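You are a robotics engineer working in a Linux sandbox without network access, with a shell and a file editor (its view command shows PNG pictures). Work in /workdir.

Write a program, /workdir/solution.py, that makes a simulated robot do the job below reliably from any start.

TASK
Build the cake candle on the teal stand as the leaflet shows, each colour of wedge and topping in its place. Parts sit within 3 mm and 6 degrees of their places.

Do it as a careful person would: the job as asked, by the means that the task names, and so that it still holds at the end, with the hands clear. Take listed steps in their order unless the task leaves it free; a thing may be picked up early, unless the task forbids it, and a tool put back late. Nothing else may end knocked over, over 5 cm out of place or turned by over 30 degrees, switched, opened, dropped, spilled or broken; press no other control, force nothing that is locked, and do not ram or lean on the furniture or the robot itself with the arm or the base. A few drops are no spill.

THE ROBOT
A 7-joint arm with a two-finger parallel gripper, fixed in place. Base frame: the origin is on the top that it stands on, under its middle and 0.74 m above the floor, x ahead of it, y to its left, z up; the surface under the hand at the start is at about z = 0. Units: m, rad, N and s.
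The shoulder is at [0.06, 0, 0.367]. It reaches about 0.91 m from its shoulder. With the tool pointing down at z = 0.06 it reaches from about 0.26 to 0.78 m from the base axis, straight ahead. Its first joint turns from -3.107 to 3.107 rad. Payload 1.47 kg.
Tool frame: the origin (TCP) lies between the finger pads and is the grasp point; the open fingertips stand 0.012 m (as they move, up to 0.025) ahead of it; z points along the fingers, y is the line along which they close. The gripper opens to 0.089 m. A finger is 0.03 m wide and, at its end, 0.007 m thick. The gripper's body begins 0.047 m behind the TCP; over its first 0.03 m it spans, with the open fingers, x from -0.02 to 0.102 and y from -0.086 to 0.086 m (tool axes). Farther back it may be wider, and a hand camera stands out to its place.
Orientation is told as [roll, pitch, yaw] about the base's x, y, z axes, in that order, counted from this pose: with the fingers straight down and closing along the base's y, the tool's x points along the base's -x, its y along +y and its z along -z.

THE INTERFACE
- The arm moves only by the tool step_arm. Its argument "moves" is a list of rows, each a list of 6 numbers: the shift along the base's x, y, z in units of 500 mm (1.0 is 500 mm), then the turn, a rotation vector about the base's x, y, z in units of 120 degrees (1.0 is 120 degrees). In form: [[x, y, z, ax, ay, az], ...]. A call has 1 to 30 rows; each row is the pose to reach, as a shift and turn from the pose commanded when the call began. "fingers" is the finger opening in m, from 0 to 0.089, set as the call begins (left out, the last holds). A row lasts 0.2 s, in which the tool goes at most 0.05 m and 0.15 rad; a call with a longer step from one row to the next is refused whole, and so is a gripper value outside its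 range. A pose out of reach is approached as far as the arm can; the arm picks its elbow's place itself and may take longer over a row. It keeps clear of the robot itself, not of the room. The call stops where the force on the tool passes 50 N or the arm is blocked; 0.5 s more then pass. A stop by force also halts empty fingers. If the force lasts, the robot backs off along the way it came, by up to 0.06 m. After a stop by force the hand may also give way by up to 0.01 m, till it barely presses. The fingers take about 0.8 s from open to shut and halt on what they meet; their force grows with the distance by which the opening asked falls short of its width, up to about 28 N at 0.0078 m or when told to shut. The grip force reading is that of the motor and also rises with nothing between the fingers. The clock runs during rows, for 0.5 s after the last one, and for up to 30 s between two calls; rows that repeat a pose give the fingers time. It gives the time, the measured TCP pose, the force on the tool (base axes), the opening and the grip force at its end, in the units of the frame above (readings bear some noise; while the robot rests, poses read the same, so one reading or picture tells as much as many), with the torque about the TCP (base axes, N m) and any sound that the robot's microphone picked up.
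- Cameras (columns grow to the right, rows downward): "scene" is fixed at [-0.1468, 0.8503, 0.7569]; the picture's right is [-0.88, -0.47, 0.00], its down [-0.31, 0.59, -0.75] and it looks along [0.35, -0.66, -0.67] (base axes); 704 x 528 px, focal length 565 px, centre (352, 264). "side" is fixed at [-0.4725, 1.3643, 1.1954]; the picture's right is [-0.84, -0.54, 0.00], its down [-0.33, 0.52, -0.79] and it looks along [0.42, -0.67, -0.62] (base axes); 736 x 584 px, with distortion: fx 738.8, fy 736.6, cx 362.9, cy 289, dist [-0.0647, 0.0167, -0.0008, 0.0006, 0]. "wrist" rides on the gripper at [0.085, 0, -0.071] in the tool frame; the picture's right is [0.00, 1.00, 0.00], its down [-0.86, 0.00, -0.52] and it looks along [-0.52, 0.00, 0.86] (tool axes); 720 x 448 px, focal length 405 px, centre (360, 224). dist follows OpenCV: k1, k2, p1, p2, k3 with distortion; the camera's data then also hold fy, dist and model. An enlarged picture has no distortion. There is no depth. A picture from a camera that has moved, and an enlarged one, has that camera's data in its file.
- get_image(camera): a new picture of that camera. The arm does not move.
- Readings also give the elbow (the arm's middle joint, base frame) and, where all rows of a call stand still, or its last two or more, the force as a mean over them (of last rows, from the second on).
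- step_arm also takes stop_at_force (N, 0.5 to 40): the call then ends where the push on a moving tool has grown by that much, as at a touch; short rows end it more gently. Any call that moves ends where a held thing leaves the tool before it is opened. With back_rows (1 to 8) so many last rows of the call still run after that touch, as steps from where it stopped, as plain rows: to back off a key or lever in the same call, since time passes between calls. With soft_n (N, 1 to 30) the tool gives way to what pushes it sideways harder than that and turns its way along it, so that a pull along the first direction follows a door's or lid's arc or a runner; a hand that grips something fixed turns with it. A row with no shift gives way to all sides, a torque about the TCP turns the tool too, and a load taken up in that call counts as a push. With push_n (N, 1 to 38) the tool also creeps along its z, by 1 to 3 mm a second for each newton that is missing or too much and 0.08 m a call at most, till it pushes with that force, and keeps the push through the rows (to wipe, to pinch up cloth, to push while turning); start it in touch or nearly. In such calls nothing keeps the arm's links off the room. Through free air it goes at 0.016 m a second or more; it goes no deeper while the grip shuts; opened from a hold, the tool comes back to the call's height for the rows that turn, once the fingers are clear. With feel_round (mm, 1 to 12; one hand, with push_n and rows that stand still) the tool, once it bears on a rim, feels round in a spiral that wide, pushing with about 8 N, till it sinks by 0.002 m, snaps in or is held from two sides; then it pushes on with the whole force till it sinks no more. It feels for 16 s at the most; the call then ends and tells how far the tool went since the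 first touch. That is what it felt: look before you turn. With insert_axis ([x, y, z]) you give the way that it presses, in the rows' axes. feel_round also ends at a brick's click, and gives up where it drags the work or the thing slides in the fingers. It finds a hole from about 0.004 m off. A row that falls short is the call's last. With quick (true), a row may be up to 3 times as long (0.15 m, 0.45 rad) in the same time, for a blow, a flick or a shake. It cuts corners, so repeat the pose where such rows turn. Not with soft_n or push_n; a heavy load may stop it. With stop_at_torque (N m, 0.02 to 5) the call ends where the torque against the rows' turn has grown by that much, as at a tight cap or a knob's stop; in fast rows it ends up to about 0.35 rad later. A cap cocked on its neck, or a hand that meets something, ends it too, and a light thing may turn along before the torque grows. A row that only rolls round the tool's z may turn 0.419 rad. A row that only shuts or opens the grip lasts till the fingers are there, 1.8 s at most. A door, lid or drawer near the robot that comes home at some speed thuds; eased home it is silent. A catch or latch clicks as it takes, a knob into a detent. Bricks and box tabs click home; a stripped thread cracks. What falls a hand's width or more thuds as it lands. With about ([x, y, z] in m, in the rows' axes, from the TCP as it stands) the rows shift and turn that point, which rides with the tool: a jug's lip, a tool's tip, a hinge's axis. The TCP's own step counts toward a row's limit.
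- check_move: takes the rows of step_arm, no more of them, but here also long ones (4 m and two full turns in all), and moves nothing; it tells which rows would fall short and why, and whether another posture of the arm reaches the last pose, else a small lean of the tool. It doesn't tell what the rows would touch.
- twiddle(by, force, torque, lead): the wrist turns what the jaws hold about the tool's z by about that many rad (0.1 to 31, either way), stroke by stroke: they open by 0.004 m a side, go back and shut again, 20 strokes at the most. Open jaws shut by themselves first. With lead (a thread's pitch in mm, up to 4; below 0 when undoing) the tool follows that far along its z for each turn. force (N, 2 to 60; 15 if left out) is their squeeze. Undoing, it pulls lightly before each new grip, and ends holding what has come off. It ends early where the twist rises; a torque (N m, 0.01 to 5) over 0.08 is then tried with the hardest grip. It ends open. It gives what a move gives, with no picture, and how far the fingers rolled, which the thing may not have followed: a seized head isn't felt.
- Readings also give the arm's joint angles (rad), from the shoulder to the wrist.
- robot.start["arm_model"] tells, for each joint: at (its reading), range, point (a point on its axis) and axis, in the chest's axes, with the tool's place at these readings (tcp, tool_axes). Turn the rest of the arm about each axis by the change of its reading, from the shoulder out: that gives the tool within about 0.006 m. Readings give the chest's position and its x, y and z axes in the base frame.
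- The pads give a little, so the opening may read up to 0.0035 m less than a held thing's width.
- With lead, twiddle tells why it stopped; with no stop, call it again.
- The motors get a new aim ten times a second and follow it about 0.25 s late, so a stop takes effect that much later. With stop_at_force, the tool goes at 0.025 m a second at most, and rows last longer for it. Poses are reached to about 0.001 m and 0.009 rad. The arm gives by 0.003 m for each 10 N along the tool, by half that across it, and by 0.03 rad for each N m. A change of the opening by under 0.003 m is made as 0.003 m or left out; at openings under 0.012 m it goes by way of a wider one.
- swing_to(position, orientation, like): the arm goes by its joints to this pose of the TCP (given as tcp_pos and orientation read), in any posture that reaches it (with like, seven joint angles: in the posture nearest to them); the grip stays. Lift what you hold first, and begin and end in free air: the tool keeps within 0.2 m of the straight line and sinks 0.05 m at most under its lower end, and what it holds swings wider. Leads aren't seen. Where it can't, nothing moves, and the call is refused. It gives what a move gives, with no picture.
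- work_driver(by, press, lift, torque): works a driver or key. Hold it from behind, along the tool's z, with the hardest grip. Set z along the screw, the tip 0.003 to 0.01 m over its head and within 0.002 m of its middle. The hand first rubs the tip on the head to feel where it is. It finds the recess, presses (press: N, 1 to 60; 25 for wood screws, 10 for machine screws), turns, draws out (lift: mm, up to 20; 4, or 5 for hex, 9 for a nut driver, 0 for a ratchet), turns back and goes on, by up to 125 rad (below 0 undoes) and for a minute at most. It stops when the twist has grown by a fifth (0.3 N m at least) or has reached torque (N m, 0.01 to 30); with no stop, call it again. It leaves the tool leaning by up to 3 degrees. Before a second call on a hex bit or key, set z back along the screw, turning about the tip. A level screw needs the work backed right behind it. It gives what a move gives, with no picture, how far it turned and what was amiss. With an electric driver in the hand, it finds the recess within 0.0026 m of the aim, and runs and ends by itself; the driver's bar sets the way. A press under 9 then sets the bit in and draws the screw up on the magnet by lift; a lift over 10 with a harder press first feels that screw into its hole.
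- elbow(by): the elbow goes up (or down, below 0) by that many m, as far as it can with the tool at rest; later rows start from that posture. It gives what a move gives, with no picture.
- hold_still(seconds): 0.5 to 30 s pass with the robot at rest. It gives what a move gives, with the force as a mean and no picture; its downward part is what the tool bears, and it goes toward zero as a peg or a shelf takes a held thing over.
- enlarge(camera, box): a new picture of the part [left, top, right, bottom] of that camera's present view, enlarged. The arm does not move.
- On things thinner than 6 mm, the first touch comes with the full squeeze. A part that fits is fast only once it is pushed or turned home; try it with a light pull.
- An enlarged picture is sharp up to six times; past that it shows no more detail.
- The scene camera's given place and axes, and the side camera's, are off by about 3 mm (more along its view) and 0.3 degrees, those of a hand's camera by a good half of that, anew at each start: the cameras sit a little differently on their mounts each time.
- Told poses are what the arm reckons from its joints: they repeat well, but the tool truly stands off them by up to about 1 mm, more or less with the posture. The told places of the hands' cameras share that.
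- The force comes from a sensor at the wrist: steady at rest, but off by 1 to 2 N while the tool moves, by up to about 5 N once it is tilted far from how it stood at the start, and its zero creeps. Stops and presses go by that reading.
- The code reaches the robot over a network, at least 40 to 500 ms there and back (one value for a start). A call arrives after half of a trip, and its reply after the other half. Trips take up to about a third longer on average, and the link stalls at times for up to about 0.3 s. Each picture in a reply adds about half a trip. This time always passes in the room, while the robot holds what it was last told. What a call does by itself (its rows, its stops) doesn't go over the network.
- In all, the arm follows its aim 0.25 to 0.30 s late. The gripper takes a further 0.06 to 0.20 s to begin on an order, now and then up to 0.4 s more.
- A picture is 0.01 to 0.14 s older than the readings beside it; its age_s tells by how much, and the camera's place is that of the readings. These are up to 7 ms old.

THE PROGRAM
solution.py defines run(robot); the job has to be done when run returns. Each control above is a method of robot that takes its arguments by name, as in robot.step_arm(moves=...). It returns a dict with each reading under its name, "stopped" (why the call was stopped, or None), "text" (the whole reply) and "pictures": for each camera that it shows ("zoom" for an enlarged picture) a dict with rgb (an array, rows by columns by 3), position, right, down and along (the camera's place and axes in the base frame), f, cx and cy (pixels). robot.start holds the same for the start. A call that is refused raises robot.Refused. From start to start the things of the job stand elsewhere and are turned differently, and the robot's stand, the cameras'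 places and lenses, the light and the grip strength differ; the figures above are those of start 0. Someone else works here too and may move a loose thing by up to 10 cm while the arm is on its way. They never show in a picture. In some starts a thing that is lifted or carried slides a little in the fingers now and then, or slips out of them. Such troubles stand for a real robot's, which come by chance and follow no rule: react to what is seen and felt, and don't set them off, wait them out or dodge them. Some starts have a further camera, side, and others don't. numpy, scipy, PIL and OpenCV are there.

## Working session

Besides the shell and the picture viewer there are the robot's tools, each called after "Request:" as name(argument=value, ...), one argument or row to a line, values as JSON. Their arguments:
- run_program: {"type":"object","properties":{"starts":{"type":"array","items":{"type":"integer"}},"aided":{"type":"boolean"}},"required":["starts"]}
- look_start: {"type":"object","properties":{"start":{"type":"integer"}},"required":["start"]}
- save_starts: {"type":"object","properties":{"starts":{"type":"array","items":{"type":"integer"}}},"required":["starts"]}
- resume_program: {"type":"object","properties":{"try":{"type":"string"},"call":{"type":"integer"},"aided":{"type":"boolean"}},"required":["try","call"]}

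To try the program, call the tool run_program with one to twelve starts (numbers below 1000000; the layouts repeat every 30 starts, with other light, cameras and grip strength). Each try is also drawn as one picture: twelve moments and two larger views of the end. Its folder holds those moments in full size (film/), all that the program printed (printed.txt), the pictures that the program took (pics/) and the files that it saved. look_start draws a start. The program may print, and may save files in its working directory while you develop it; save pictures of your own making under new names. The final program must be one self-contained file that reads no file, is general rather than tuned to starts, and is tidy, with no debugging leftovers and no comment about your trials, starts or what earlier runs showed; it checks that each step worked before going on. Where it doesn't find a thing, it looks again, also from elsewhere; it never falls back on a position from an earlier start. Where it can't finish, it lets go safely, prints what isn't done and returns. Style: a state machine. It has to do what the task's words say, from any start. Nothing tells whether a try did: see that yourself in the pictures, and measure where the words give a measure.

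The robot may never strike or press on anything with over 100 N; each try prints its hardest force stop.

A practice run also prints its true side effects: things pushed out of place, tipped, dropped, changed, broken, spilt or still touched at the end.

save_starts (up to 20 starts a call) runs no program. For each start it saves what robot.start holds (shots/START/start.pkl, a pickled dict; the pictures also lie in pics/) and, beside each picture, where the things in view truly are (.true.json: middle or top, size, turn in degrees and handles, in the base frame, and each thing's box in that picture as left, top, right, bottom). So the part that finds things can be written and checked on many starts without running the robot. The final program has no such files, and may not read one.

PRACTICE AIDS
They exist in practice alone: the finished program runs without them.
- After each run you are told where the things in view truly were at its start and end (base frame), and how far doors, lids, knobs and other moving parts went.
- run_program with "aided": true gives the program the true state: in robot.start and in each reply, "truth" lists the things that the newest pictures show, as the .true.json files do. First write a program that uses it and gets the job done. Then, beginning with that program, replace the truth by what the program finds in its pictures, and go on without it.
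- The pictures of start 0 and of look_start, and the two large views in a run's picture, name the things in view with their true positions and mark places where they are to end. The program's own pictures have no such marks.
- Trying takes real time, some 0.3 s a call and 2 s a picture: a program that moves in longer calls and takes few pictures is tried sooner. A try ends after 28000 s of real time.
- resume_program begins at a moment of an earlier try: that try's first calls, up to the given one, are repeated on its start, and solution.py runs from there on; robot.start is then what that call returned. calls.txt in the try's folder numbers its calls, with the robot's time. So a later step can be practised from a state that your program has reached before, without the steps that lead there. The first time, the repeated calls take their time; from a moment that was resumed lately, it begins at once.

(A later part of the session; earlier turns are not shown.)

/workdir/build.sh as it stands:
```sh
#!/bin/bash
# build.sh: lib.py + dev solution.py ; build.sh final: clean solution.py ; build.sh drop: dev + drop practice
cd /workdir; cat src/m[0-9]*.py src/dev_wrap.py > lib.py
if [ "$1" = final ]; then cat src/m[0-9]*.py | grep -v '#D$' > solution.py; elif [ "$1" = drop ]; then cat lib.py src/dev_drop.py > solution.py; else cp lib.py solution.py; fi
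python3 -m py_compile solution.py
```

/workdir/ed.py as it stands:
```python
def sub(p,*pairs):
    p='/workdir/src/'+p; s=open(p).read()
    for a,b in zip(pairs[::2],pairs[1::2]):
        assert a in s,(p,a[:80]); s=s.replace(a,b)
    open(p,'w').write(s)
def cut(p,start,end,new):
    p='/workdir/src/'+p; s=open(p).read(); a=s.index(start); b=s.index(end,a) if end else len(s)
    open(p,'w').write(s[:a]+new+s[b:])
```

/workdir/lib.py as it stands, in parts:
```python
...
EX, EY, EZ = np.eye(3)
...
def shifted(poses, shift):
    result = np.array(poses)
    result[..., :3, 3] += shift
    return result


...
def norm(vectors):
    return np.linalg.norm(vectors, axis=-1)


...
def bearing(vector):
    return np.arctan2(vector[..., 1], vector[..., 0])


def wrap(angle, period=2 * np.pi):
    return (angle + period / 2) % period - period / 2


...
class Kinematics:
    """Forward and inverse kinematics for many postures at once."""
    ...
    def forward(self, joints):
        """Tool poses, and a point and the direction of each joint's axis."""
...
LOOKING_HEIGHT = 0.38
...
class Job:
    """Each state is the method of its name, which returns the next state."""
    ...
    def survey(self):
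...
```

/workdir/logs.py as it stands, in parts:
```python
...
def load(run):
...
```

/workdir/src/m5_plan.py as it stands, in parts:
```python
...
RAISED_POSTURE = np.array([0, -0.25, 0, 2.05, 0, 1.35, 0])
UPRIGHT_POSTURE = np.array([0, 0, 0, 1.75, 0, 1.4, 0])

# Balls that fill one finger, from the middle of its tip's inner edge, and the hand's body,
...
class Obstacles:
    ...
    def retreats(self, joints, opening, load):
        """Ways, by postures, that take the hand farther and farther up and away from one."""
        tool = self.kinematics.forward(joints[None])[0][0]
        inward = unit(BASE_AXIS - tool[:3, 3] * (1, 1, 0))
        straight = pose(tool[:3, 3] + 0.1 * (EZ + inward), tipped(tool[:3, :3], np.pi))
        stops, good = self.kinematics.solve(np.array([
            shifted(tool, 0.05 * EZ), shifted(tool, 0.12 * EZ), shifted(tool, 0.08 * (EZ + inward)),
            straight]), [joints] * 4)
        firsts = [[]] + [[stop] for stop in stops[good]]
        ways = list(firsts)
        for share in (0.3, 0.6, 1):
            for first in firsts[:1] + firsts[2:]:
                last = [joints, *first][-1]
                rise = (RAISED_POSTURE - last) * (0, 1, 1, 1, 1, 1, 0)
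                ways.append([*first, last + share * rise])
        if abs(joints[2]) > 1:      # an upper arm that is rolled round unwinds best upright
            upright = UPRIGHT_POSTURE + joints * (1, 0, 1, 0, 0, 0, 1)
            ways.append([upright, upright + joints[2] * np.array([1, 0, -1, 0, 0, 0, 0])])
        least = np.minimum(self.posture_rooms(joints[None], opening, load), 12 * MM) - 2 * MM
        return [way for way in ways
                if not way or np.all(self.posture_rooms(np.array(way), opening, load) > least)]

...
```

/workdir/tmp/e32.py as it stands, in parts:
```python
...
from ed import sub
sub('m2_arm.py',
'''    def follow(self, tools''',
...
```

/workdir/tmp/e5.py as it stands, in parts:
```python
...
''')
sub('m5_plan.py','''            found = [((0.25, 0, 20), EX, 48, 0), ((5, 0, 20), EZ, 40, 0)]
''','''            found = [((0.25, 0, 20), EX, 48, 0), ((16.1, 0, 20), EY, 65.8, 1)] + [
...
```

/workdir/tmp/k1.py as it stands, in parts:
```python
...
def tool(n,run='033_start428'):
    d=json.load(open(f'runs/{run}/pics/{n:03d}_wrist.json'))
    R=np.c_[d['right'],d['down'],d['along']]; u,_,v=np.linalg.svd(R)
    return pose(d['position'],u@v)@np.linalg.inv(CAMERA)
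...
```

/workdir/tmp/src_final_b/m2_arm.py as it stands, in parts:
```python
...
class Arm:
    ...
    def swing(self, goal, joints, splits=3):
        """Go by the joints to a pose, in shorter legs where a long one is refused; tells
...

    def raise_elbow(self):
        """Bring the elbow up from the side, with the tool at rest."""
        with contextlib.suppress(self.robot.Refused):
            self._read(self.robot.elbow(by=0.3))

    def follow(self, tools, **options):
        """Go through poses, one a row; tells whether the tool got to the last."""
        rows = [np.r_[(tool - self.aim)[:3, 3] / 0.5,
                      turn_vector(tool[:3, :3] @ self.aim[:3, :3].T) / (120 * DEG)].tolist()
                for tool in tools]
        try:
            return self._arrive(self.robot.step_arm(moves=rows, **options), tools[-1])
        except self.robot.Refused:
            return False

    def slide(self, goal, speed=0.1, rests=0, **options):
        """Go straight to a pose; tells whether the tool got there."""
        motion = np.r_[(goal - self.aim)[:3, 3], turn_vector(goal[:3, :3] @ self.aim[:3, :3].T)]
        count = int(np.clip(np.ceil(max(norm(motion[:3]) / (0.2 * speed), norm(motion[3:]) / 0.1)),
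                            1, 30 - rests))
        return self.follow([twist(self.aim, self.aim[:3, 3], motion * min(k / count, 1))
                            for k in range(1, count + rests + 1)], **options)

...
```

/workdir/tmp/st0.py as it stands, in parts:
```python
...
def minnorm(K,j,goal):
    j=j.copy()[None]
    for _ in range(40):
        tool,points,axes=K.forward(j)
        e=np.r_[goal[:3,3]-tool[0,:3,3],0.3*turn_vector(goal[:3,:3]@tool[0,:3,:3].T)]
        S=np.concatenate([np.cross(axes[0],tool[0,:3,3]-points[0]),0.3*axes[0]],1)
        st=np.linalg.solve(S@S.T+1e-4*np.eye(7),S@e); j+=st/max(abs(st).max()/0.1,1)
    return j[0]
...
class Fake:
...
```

```bash
cd /workdir && cat > tmp/st3.py <<'EOF'
import sys,glob; sys.path.insert(0,'/workdir/tmp')
from st0 import *
rows=[]
for f in sorted(glob.glob('shots/*/start.pkl')):
    start=pickle.load(open(f,'rb')); j0=np.array(start['joint angles']); K=Kinematics(start)
    t=K.forward(j0[None])[0][0]; j0=minnorm(K,j0,shifted(t,max(.38-t[2,3],0)*EZ))
    rows.append([*t[:3,3],abs(j0[2])])
    if abs(j0[2])<0.3: continue
    res=[]
    for flip in (0,1):
        j=j0.copy()
        if flip: j[0]=wrap(j[0]+np.pi); j[1]*=-1; j[2]=wrap(j[2]+np.pi)
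        for j4 in (2.05,1.9):
            g=np.array([bearing(t[:3,3]-K.shoulder),-.25,0,j4,0,1.35,j[6]]); P=K.forward(np.linspace(j,g,30))[0][:,:3,3]
            res.append('%4.0f/%3.0f'%((P[:,2].min()-P[0,2])*1e3,norm((P-P[0])[:,:2]).max()*1e3))
    print(f.split('/')[1],np.round(j0[:3],1).tolist(),*res)
rows=np.array(rows); print(len(rows),rows.min(0),rows.max(0),np.sort(rows[:,3]).round(1))
EOF
python3 tmp/st3.py
```

```text
0 [-1.8, -0.9, 1.1]    0/ 38    0/ 35 -144/ 49 -128/ 38
11 [-1.8, -0.9, 1.1]    0/ 38    0/ 35 -144/ 50 -128/ 38
20 [-1.8, -0.9, 1.1]    0/ 38    0/ 35 -144/ 49 -128/ 38
26 [1.1, -0.6, -0.5]    0/ 67    0/ 99 -130/ 67 -110/100
428 [1.4, 1.0, -2.1] -151/ 59 -136/ 47    0/ 45    0/ 43
429 [1.0, 0.7, -1.8] -103/ 73  -85/ 40    0/ 76    0/ 62
7 [-1.9, -0.9, 1.1]    0/ 35    0/ 32 -140/ 46 -124/ 34
8 [-1.1, -0.3, 0.6]    0/ 15    0/ 18  -78/ 15  -57/ 23
9 [0.9, -0.2, -0.4]    0/  7    0/ 26  -82/  8  -59/ 30
9002 [1.6, -0.6, -1.0]    0/ 16    0/ 37 -123/ 25 -105/ 39
9003 [-1.8, -0.9, 1.1]    0/ 34    0/ 32 -140/ 45 -123/ 33
9004 [1.5, 1.0, -2.1] -153/ 63 -138/ 51    0/ 48    0/ 46
9007 [1.1, 0.7, -1.8] -103/ 73  -85/ 41    0/ 76    0/ 62
9008 [-1.8, -0.9, 1.1]    0/ 37    0/ 35 -144/ 49 -128/ 38
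9009 [1.5, -0.6, -1.1]    0/ 18    0/ 32 -122/ 26 -103/ 35
9010 [-1.8, -0.9, 1.1]    0/ 38    0/ 35 -144/ 49 -128/ 38
9011 [-1.8, -0.9, 1.1]    0/ 37    0/ 35 -143/ 49 -127/ 37
9012 [-1.8, -0.9, 1.1]    0/ 34    0/ 31 -140/ 45 -124/ 33
9019 [-1.6, -0.9, 1.1]    0/ 34    0/ 33 -141/ 45 -125/ 34
9023 [1.1, 0.7, -1.8] -102/ 73  -84/ 40    0/ 75    0/ 61
9024 [1.3, -0.5, -0.7]    0/ 36    0/ 69 -122/ 36 -102/ 70
9027 [-1.0, -0.3, 0.5]    0/  5    0/ 27  -83/  8  -61/ 32
9029 [1.3, -0.5, -0.8]    0/ 32    0/ 64 -120/ 32 -100/ 66
9033 [-1.5, 0.6, 1.8]  -92/ 60  -73/ 27    0/ 60    0/ 39
9034 [-1.8, -0.9, 1.1]    0/ 35    0/ 33 -140/ 46 -124/ 34
9037 [-1.7, 1.0, 2.1] -155/ 50 -140/ 63    0/ 30    0/ 63
9038 [0.2, 0.0, 0.3]    0/ 78    0/ 46  -33/926  -16/946
9039 [1.1, -0.3, -0.5]    0/  6    0/ 26  -83/  8  -62/ 30
9041 [1.3, -0.9, -1.0]    0/ 35    0/ 67 -151/ 42 -135/ 68
9044 [1.6, -0.6, -1.1]    0/ 17    0/ 31 -118/ 24 -100/ 33
9050 [1.6, -0.6, -1.0]    0/ 14    0/ 31 -113/ 20  -94/ 34
9053 [1.3, -0.5, -0.7]    0/ 48    0/ 81 -125/ 48 -105/ 81
9054 [1.4, -0.8, -0.9]    0/ 36    0/ 69 -142/ 37 -124/ 70
9065 [1.4, -0.7, -1.1]    0/ 19    0/ 33 -123/ 27 -105/ 35
9067 [-0.9, -0.3, 0.4]    0/  6    0/ 27  -82/  7  -60/ 31
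9068 [1.3, -0.6, -0.8]    0/ 44    0/ 77 -133/ 44 -114/ 77
9069 [-1.8, -0.9, 1.1]    0/ 34    0/ 32 -141/ 45 -124/ 34
9071 [1.1, 0.7, -1.8] -103/ 73  -85/ 41    0/ 76    0/ 62
9080 [0.1, 0.0, 0.4]    0/ 79    0/ 47  -30/928  -14/948
9081 [1.4, -0.6, -1.0]    0/ 16    0/ 33 -119/ 24 -100/ 36
9083 [-1.8, -0.9, 1.1]    0/ 36    0/ 34 -141/ 47 -125/ 36
9089 [1.4, 1.0, -2.1] -151/ 60 -136/ 48    0/ 46    0/ 44
92 [ 0.01029853 -0.48571489  0.2506506   0.03103921] [0.52280386 0.47729709 0.35884312 2.14061996] [0.  0.  0.  0.1 0.1 0.1 0.1 0.1 0.1 0.1 0.1 0.1 0.1 0.1 0.1 0.1 0.1 0.1
 0.1 0.1 0.1 0.1 0.1 0.1 0.1 0.1 0.1 0.1 0.1 0.1 0.1 0.1 0.1 0.1 0.1 0.1
 0.1 0.1 0.1 0.1 0.1 0.1 0.1 0.1 0.2 0.2 0.2 0.2 0.2 0.3 0.3 0.4 0.4 0.4
 0.5 0.5 0.5 0.6 0.7 0.7 0.8 0.8 0.9 1.  1.  1.  1.  1.1 1.1 1.1 1.1 1.1
 1.1 1.1 1.1 1.1 1.1 1.1 1.1 1.1 1.1 1.1 1.1 1.8 1.8 1.8 1.8 1.8 2.1 2.1
 2.1 2.1]
```

```bash
cd /workdir && python3 - <<'EOF'
from ed import *
cut('m2_arm.py','    def raise_elbow(self):','    def follow(self','''    def raise_elbow(self):
        """Where the elbow stands out to the side, swing it up over the shoulder and unwind
        the upper arm there."""
        if abs(self.joints[2]) > 0.5:
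            ahead = bearing(self.tool[:3, 3] - self.kinematics.shoulder)
            for first, lean, bend in ((self.joints[0], 0, 1.75), (ahead, -0.25, 1.9)):
                joints = np.array([first, lean, ahead - first, bend, 0, 1.35, self.joints[6]])
                self.swing(self.kinematics.forward(joints[None])[0][0], joints)

''')
sub('m5_plan.py','UPRIGHT_POSTURE = np.array([0, 0, 0, 1.75, 0, 1.4, 0])\n','','''        if abs(joints[2]) > 1:      # an upper arm that is rolled round unwinds best upright
            upright = UPRIGHT_POSTURE + joints * (1, 0, 1, 0, 0, 0, 1)
            ways.append([upright, upright + joints[2] * np.array([1, 0, -1, 0, 0, 0, 0])])
''','')
EOF
grep -n contextlib src/*.py; sed -i '/^import contextlib$/d' src/m1_shapes.py; ./build.sh
cat > tmp/st1.py <<'EOF'
import sys,glob; sys.path.insert(0,'/workdir/tmp')
from st0 import *
lib.D=lambda *a:None
for f in sorted(glob.glob('shots/*/start.pkl'))[int(sys.argv[1])::2]:
    start=pickle.load(open(f,'rb')); j0=np.array(start['joint angles']); res=[]
    for flip in (0,1):
        j=j0.copy()
        if flip:
            j[0]=wrap(j[0]+np.pi); j[1]*=-1; j[2]=wrap(j[2]+np.pi)
            if abs(j0[2])<0.5: continue
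        st=dict(start); st['joint angles']=j
        fk=Fake(st,start['pictures']['wrist']); job=Job(fk); arm=job.arm
        arm.slide(shifted(arm.aim, max(LOOKING_HEIGHT - arm.aim[2, 3], 0) * EZ)); j1=fk.j.copy(); arm.raise_elbow(); n=len(fk.swings)
        P=np.vstack([fk.K.forward(np.linspace(a,b,20))[0][:,:3,3] for a,b in itertools.pairwise([j1,*fk.swings,fk.j])])
        try: job.survey()
        except Done: pass
        res.append('%s legs%d sink%.0f side%.0f'%('ok' if len(fk.swings)>n else 'ROUND',len(fk.swings)-n,(P[0,2]-P[:,2].min())*1e3,norm((P-P[0])[:,:2]).max()*1e3))
    if abs(j0[2])>0.5 or any('ROUND' in r for r in res): print(f.split('/')[1],np.round(j0[:3],1).tolist(),*res,flush=True)
EOF
(timeout 550 python3 tmp/st1.py 0 > tmp/st1_0.txt & timeout 550 python3 tmp/st1.py 1 > tmp/st1_1.txt; wait); cat tmp/st1_0.txt tmp/st1_1.txt
```

```text
src/m1_shapes.py:9:import contextlib
0 [-1.7, -0.9, 1.2] ok legs1 sink4 side86 ok legs1 sink4 side86
429 [1.0, 0.8, -1.6] ok legs1 sink1 side40 ok legs1 sink1 side40
8 [-1.1, -0.2, 0.6] ok legs1 sink0 side71 ok legs1 sink0 side71
9002 [1.6, -0.6, -1.1] ok legs1 sink0 side91 ok legs1 sink0 side91
9004 [1.5, 1.1, -2.0] ok legs1 sink9 side86 ok legs1 sink9 side86
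9008 [-1.8, -1.0, 1.3] ok legs1 sink4 side86 ok legs1 sink4 side86
9010 [-1.8, -1.0, 1.3] ok legs1 sink4 side85 ok legs1 sink4 side85
9012 [-1.8, -0.9, 1.2] ok legs1 sink3 side85 ok legs1 sink3 side85
9023 [1.0, 0.8, -1.6] ok legs1 sink1 side40 ok legs1 sink1 side40
9034 [-1.9, -0.9, 1.3] ok legs1 sink3 side84 ok legs1 sink3 side84
9037 [-1.7, 1.0, 2.0] ok legs2 sink3 side116 ok legs2 sink3 side116
9039 [1.1, -0.2, -0.5] ok legs1 sink0 side80 ok legs1 sink0 side80
9041 [1.3, -0.9, -1.0] ok legs2 sink1 side121 ok legs2 sink1 side121
9050 [1.6, -0.5, -1.2] ok legs1 sink0 side84 ok legs1 sink0 side84
9053 [1.3, -0.5, -0.7] ok legs1 sink0 side134 ok legs1 sink0 side134
9069 [-1.8, -0.9, 1.1] ok legs1 sink3 side85 ok legs1 sink3 side85
9071 [1.0, 0.8, -1.6] ok legs1 sink1 side41 ok legs1 sink1 side41
9083 [-1.8, -0.9, 1.2] ok legs1 sink3 side84 ok legs1 sink3 side84
11 [-1.8, -0.9, 1.2] ok legs1 sink4 side85 ok legs1 sink4 side85
20 [-1.8, -0.9, 1.2] ok legs1 sink4 side85 ok legs1 sink4 side85
26 [1.1, -0.5, -0.6] ok legs1 sink0 side153 ok legs1 sink0 side153
428 [1.4, 1.0, -2.0] ok legs1 sink8 side87 ok legs1 sink8 side87
7 [-1.9, -0.9, 1.2] ok legs1 sink3 side84 ok legs1 sink3 side84
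9003 [-1.8, -0.9, 1.2] ok legs1 sink2 side85 ok legs1 sink2 side85
9007 [1.0, 0.8, -1.6] ok legs1 sink1 side41 ok legs1 sink1 side41
9009 [1.5, -0.6, -1.2] ok legs1 sink0 side86 ok legs1 sink0 side86
9011 [-1.8, -0.9, 1.2] ok legs1 sink4 side84 ok legs1 sink4 side84
9019 [-1.7, -0.9, 1.3] ok legs1 sink3 side86 ok legs1 sink3 side86
9024 [1.3, -0.5, -0.8] ok legs1 sink0 side122 ok legs1 sink0 side122
9029 [1.3, -0.5, -0.8] ok legs1 sink0 side118 ok legs1 sink0 side118
9033 [-1.4, 0.6, 1.7] ok legs2 sink0 side27 ok legs2 sink0 side27
9044 [1.6, -0.6, -1.1] ok legs1 sink0 side84 ok legs1 sink0 side84
9054 [1.4, -0.8, -1.1] ok legs1 sink0 side123 ok legs1 sink0 side123
9065 [1.5, -0.6, -1.3] ok legs2 sink0 side86 ok legs2 sink0 side86
9068 [1.3, -0.6, -0.9] ok legs1 sink0 side130 ok legs1 sink0 side130
9081 [1.5, -0.6, -1.2] ok legs1 sink0 side87 ok legs1 sink0 side87
9089 [1.5, 1.1, -1.9] ok legs1 sink8 side86 ok legs1 sink8 side86
```

```bash
cd /workdir && ./build.sh final && awk 'length>100' solution.py; grep -n "D(" solution.py; python3 -m pyflakes solution.py 2>&1 | head; sed -n 1,30p solution.py; grep -n "#" solution.py | grep -v "^[0-9]*:# ---" | cut -c1-130; grep -n -i "start [0-9]\|trial\|earlier run\|practice\|open(" solution.py
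```

```text
python3.13: No module named pyflakes
"""Build the wax cake candle on its stand.

The program is a state machine (class Job).  It finds the parts with the wrist
camera by fitting their shapes to the pictures, plans each transfer against a
model of the hand, the arm and the table, and looks at every part again before
it is gripped, before it is set down and after it is let go.
Lengths are metres, angles radians, poses 4 x 4 matrices in the base frame.
"""
import enum
import functools
import itertools
from dataclasses import dataclass, field

import cv2
import numpy as np
from scipy import ndimage
from scipy.linalg import block_diag
from scipy.spatial import ConvexHull, KDTree
from scipy.spatial.transform import Rotation

MM = 0.001
DEG = np.pi / 180
EX, EY, EZ = np.eye(3)


# ---------------------------------------------------------------- geometry

def turn(vector):
    """Rotation matrices from rotation vectors."""
    return Rotation.from_rotvec(vector).as_matrix()
210:    solids: list        # convex pieces that make up its bulk
211:    painted: list       # convex pieces, or flat faces, that show its colour
212:    holes: tuple = ()   # flat circles that show dark
213:    lines: np.ndarray = None    # bands that show on its sides
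214:    facets: tuple = None        # patches that tile a block
215:    rests: tuple = ()   # rotation vectors of the ways it can lie on a table
216:    turns: int = 1      # how many times a turn about its axis repeats it; 0 if round
219:    deck: float = None  # the height at which other things can lie on it
220:    sockets: tuple = ()     # the mouths of its holes for pegs
221:    waist: tuple = None     # a topping's height and width where it is widest
601:# Each colour is a line from lit to shaded in (log R/G, log G/B, log G), counted
602:# from the colour of the table in the same picture, with its spread about that line.
619:# What the sponge of a wedge may be taken for, and whether the glaze is the richer in colour.
749:ARM_ERROR = 0.7 * MM        # how far two views may disagree
750:SHAPE_ERROR = 0.3 * MM      # how far an outline may lie from its model's
751:# How many degrees a part may pitch, roll and spin between the pads.
763:    inset = 5 if sponge and kind.family == "candle" else 1      # its rim takes the table's colour
947:GRAZING = 17 * DEG      # a line of sight flatter than this tells little
1393:# Balls that fill one finger, from the middle of its tip's inner edge, and the hand's body,
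1394:# from the TCP: places in millimetres and a radius.  The body's have a margin built in.
1782:# Shifts and turns from its slot: within which a part counts as being there, as being in
1783:# its place, and as sitting so well that it isn't worth setting down again.
1792:CUP_TILT = 68 * DEG     # a topping so tilted lies with its belly in a hole and its peg beside it
1801:    fallen: bool = False    # whether it has dropped since it was last taken
1802:    lead: float = 0.0       # how much better it fits the views than if it lay otherwise
1864:        self.missing = []       # parts that have gone from where they were last seen
1865:        self.mistakes = []      # things that weren't there at a second look
1907:    # -- the slots
1937:    # -- taking in pictures
2129:    # -- where a part can go
2191:    SURVEY = enum.auto()     # find the stand, the leaflet and the parts
2192:    ALIGN = enum.auto()      # measure the rack, and where the stand is and how it is turned
2193:    CHOOSE = enum.auto()     # pick the next part and plan its transfer
2194:    INSPECT = enum.auto()    # look at it from another side to tell how it lies
2195:    SEARCH = enum.auto()     # look for a part that is missing
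2196:    APPROACH = enum.auto()   # go over the part and look at it again
2197:    GRIP = enum.auto()       # take it and lift it
2198:    CARRY = enum.auto()      # bring it over its goal, measure both
2199:    DIVERT = enum.auto()     # find another goal for a part that can't be set down at its own
2200:    SET_DOWN = enum.auto()   # lower it till it touches
2201:    RELEASE = enum.auto()    # let go and rise
2202:    CHECK = enum.auto()      # see where it has ended
2203:    REVIEW = enum.auto()     # look over the finished cake
2204:    RETIRE = enum.auto()     # take the hand away and report
2217:# How far above its goal a part may touch and still go home when it is let go, and the
2218:# shifts that are tried in turn where it touches higher.
2220:BLOCKED = 15 * MM       # a part that touches this high has met something that lies in its way
2232:        self.shunned = []       # tool poses that the arm failed to reach
2233:        self.bumps = np.zeros((0, 3))       # where the hand has met something unseen
2238:        self.slot = None        # the slot that the present transfer fills, if it fills one
2241:        self.held = None        # the part's frame in the tool's, while it is held
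2242:        self.origin = None      # the goal that puts it back where it was taken
2251:    # -- moving and looking
2376:    # -- the states
2510:        if arm.emptied:     # a part that turns between the closing fingers reads as lost
2518:        if part.fallen:     # it may have been what stood in the way
1063:            trials = frames[random.choice(best, 130)]
1064:            steps = random.normal(0, size, (len(trials), motions.shape[1])) @ motions.T
1065:            middles = place(trials, self.kind.middle) + steps[:, :3]
1066:            trials[:, :3, :3] = turn(steps[:, 3:]) @ trials[:, :3, :3]
1067:            trials[:, :3, 3] = middles - trials[:, :3, :3] @ self.kind.middle
1068:            frames = np.concatenate([frames[best], trials])
1069:            scores = np.r_[scores[best], self.scores(trials)]
```

```bash
cd /workdir && grep -c stirred runs/02[3-6]*/trace.txt runs/01[7-9]*/trace.txt 2>/dev/null | grep -v ":0" ; cat score.py | head -50; ./build.sh
```

```text
runs/017_start82/trace.txt:1
"""score.py RUNPREFIX: end state of aided runs against the leaflet + trace summary"""
import sys,glob,pickle,re,collections,numpy as np
def wrap(a,p): return (a+p/2)%p-p/2
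def score(T):
    st=[t for t in T if 'stand' in t['name']]
    if not st: return 'no stand in truth'
    st=st[0]; c=np.array(st['centre'][:2]); bad=[]; worst=0; wa=0
    want=[]
    for k,(col,top,z) in enumerate(2*[('pink','strawberry',.079),('brown','swirl',.078),('yellow','blueberry',.074)]):
        a=np.radians(st['yaw']+60*k-90); h=np.array([np.cos(a),np.sin(a)])
        want+=[(col+' wax',np.r_[c+.0462*h,.054],np.degrees(a),360),(top,np.r_[c+.052*h,z],0,0)]
    want+=[('centre candle',np.r_[c,.075],0,0),('flower',np.r_[c,.105],st['yaw'],60)]
    for n,p,yaw,per in want:
        C=[t for t in T if n in t['name']]
        if not C: bad.append(n+' unseen'); continue
        t=min(C,key=lambda t:np.linalg.norm(t['centre']-p)); d=np.linalg.norm(t['centre']-p)*1e3
        a=max(abs(wrap(t['yaw']-yaw,per)) if per else 0,t['tilt'])
        if d>3 or a>6: bad.append('%s %.1fmm %.0fdeg'%(n,d,a))
        else: worst=max(worst,d); wa=max(wa,a)
    return ('OK' if not bad else 'BAD '+'; '.join(bad))+' (worst %.1fmm %.0fdeg)'%(worst,wa)
if __name__=='__main__':
  for pre in sys.argv[1:]:
    for r in sorted(glob.glob(f'runs/{pre}*')):
        try: L=pickle.load(open(r+'/log.pkl','rb'))
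        except Exception as e: print(r,e); continue
        T=[]
        for e in L[-2:]:
            for t in (e[2].get('truth') or []) if isinstance(e[2],dict) else []:
                if t not in T: T.append(t)
        tr=open(r+'/trace.txt').read(); c=collections.Counter(re.findall(r'-- (\w+)',tr))
        clock=[e[2]['clock'] for e in L if isinstance(e[2],dict) and 'clock' in e[2]][-1]
        print(r[5:],'L%d'%(int(r.split('start')[1])%30),score(T) if T else '-','|',' '.join(f'{k[:5].lower()}{c[k]}' for k in ('ALIGN','INSPECT','SEARCH','APPROACH','GRIP','CARRY','RELEASE') ),'stop%d ref%d'%(tr.count('STOPPED'),tr.count('REFUSED')),'TB'*('Traceback' in tr),'%ds'%clock,tr.split('\n')[-2].split()[2] if 'Traceback' not in tr else '')
```

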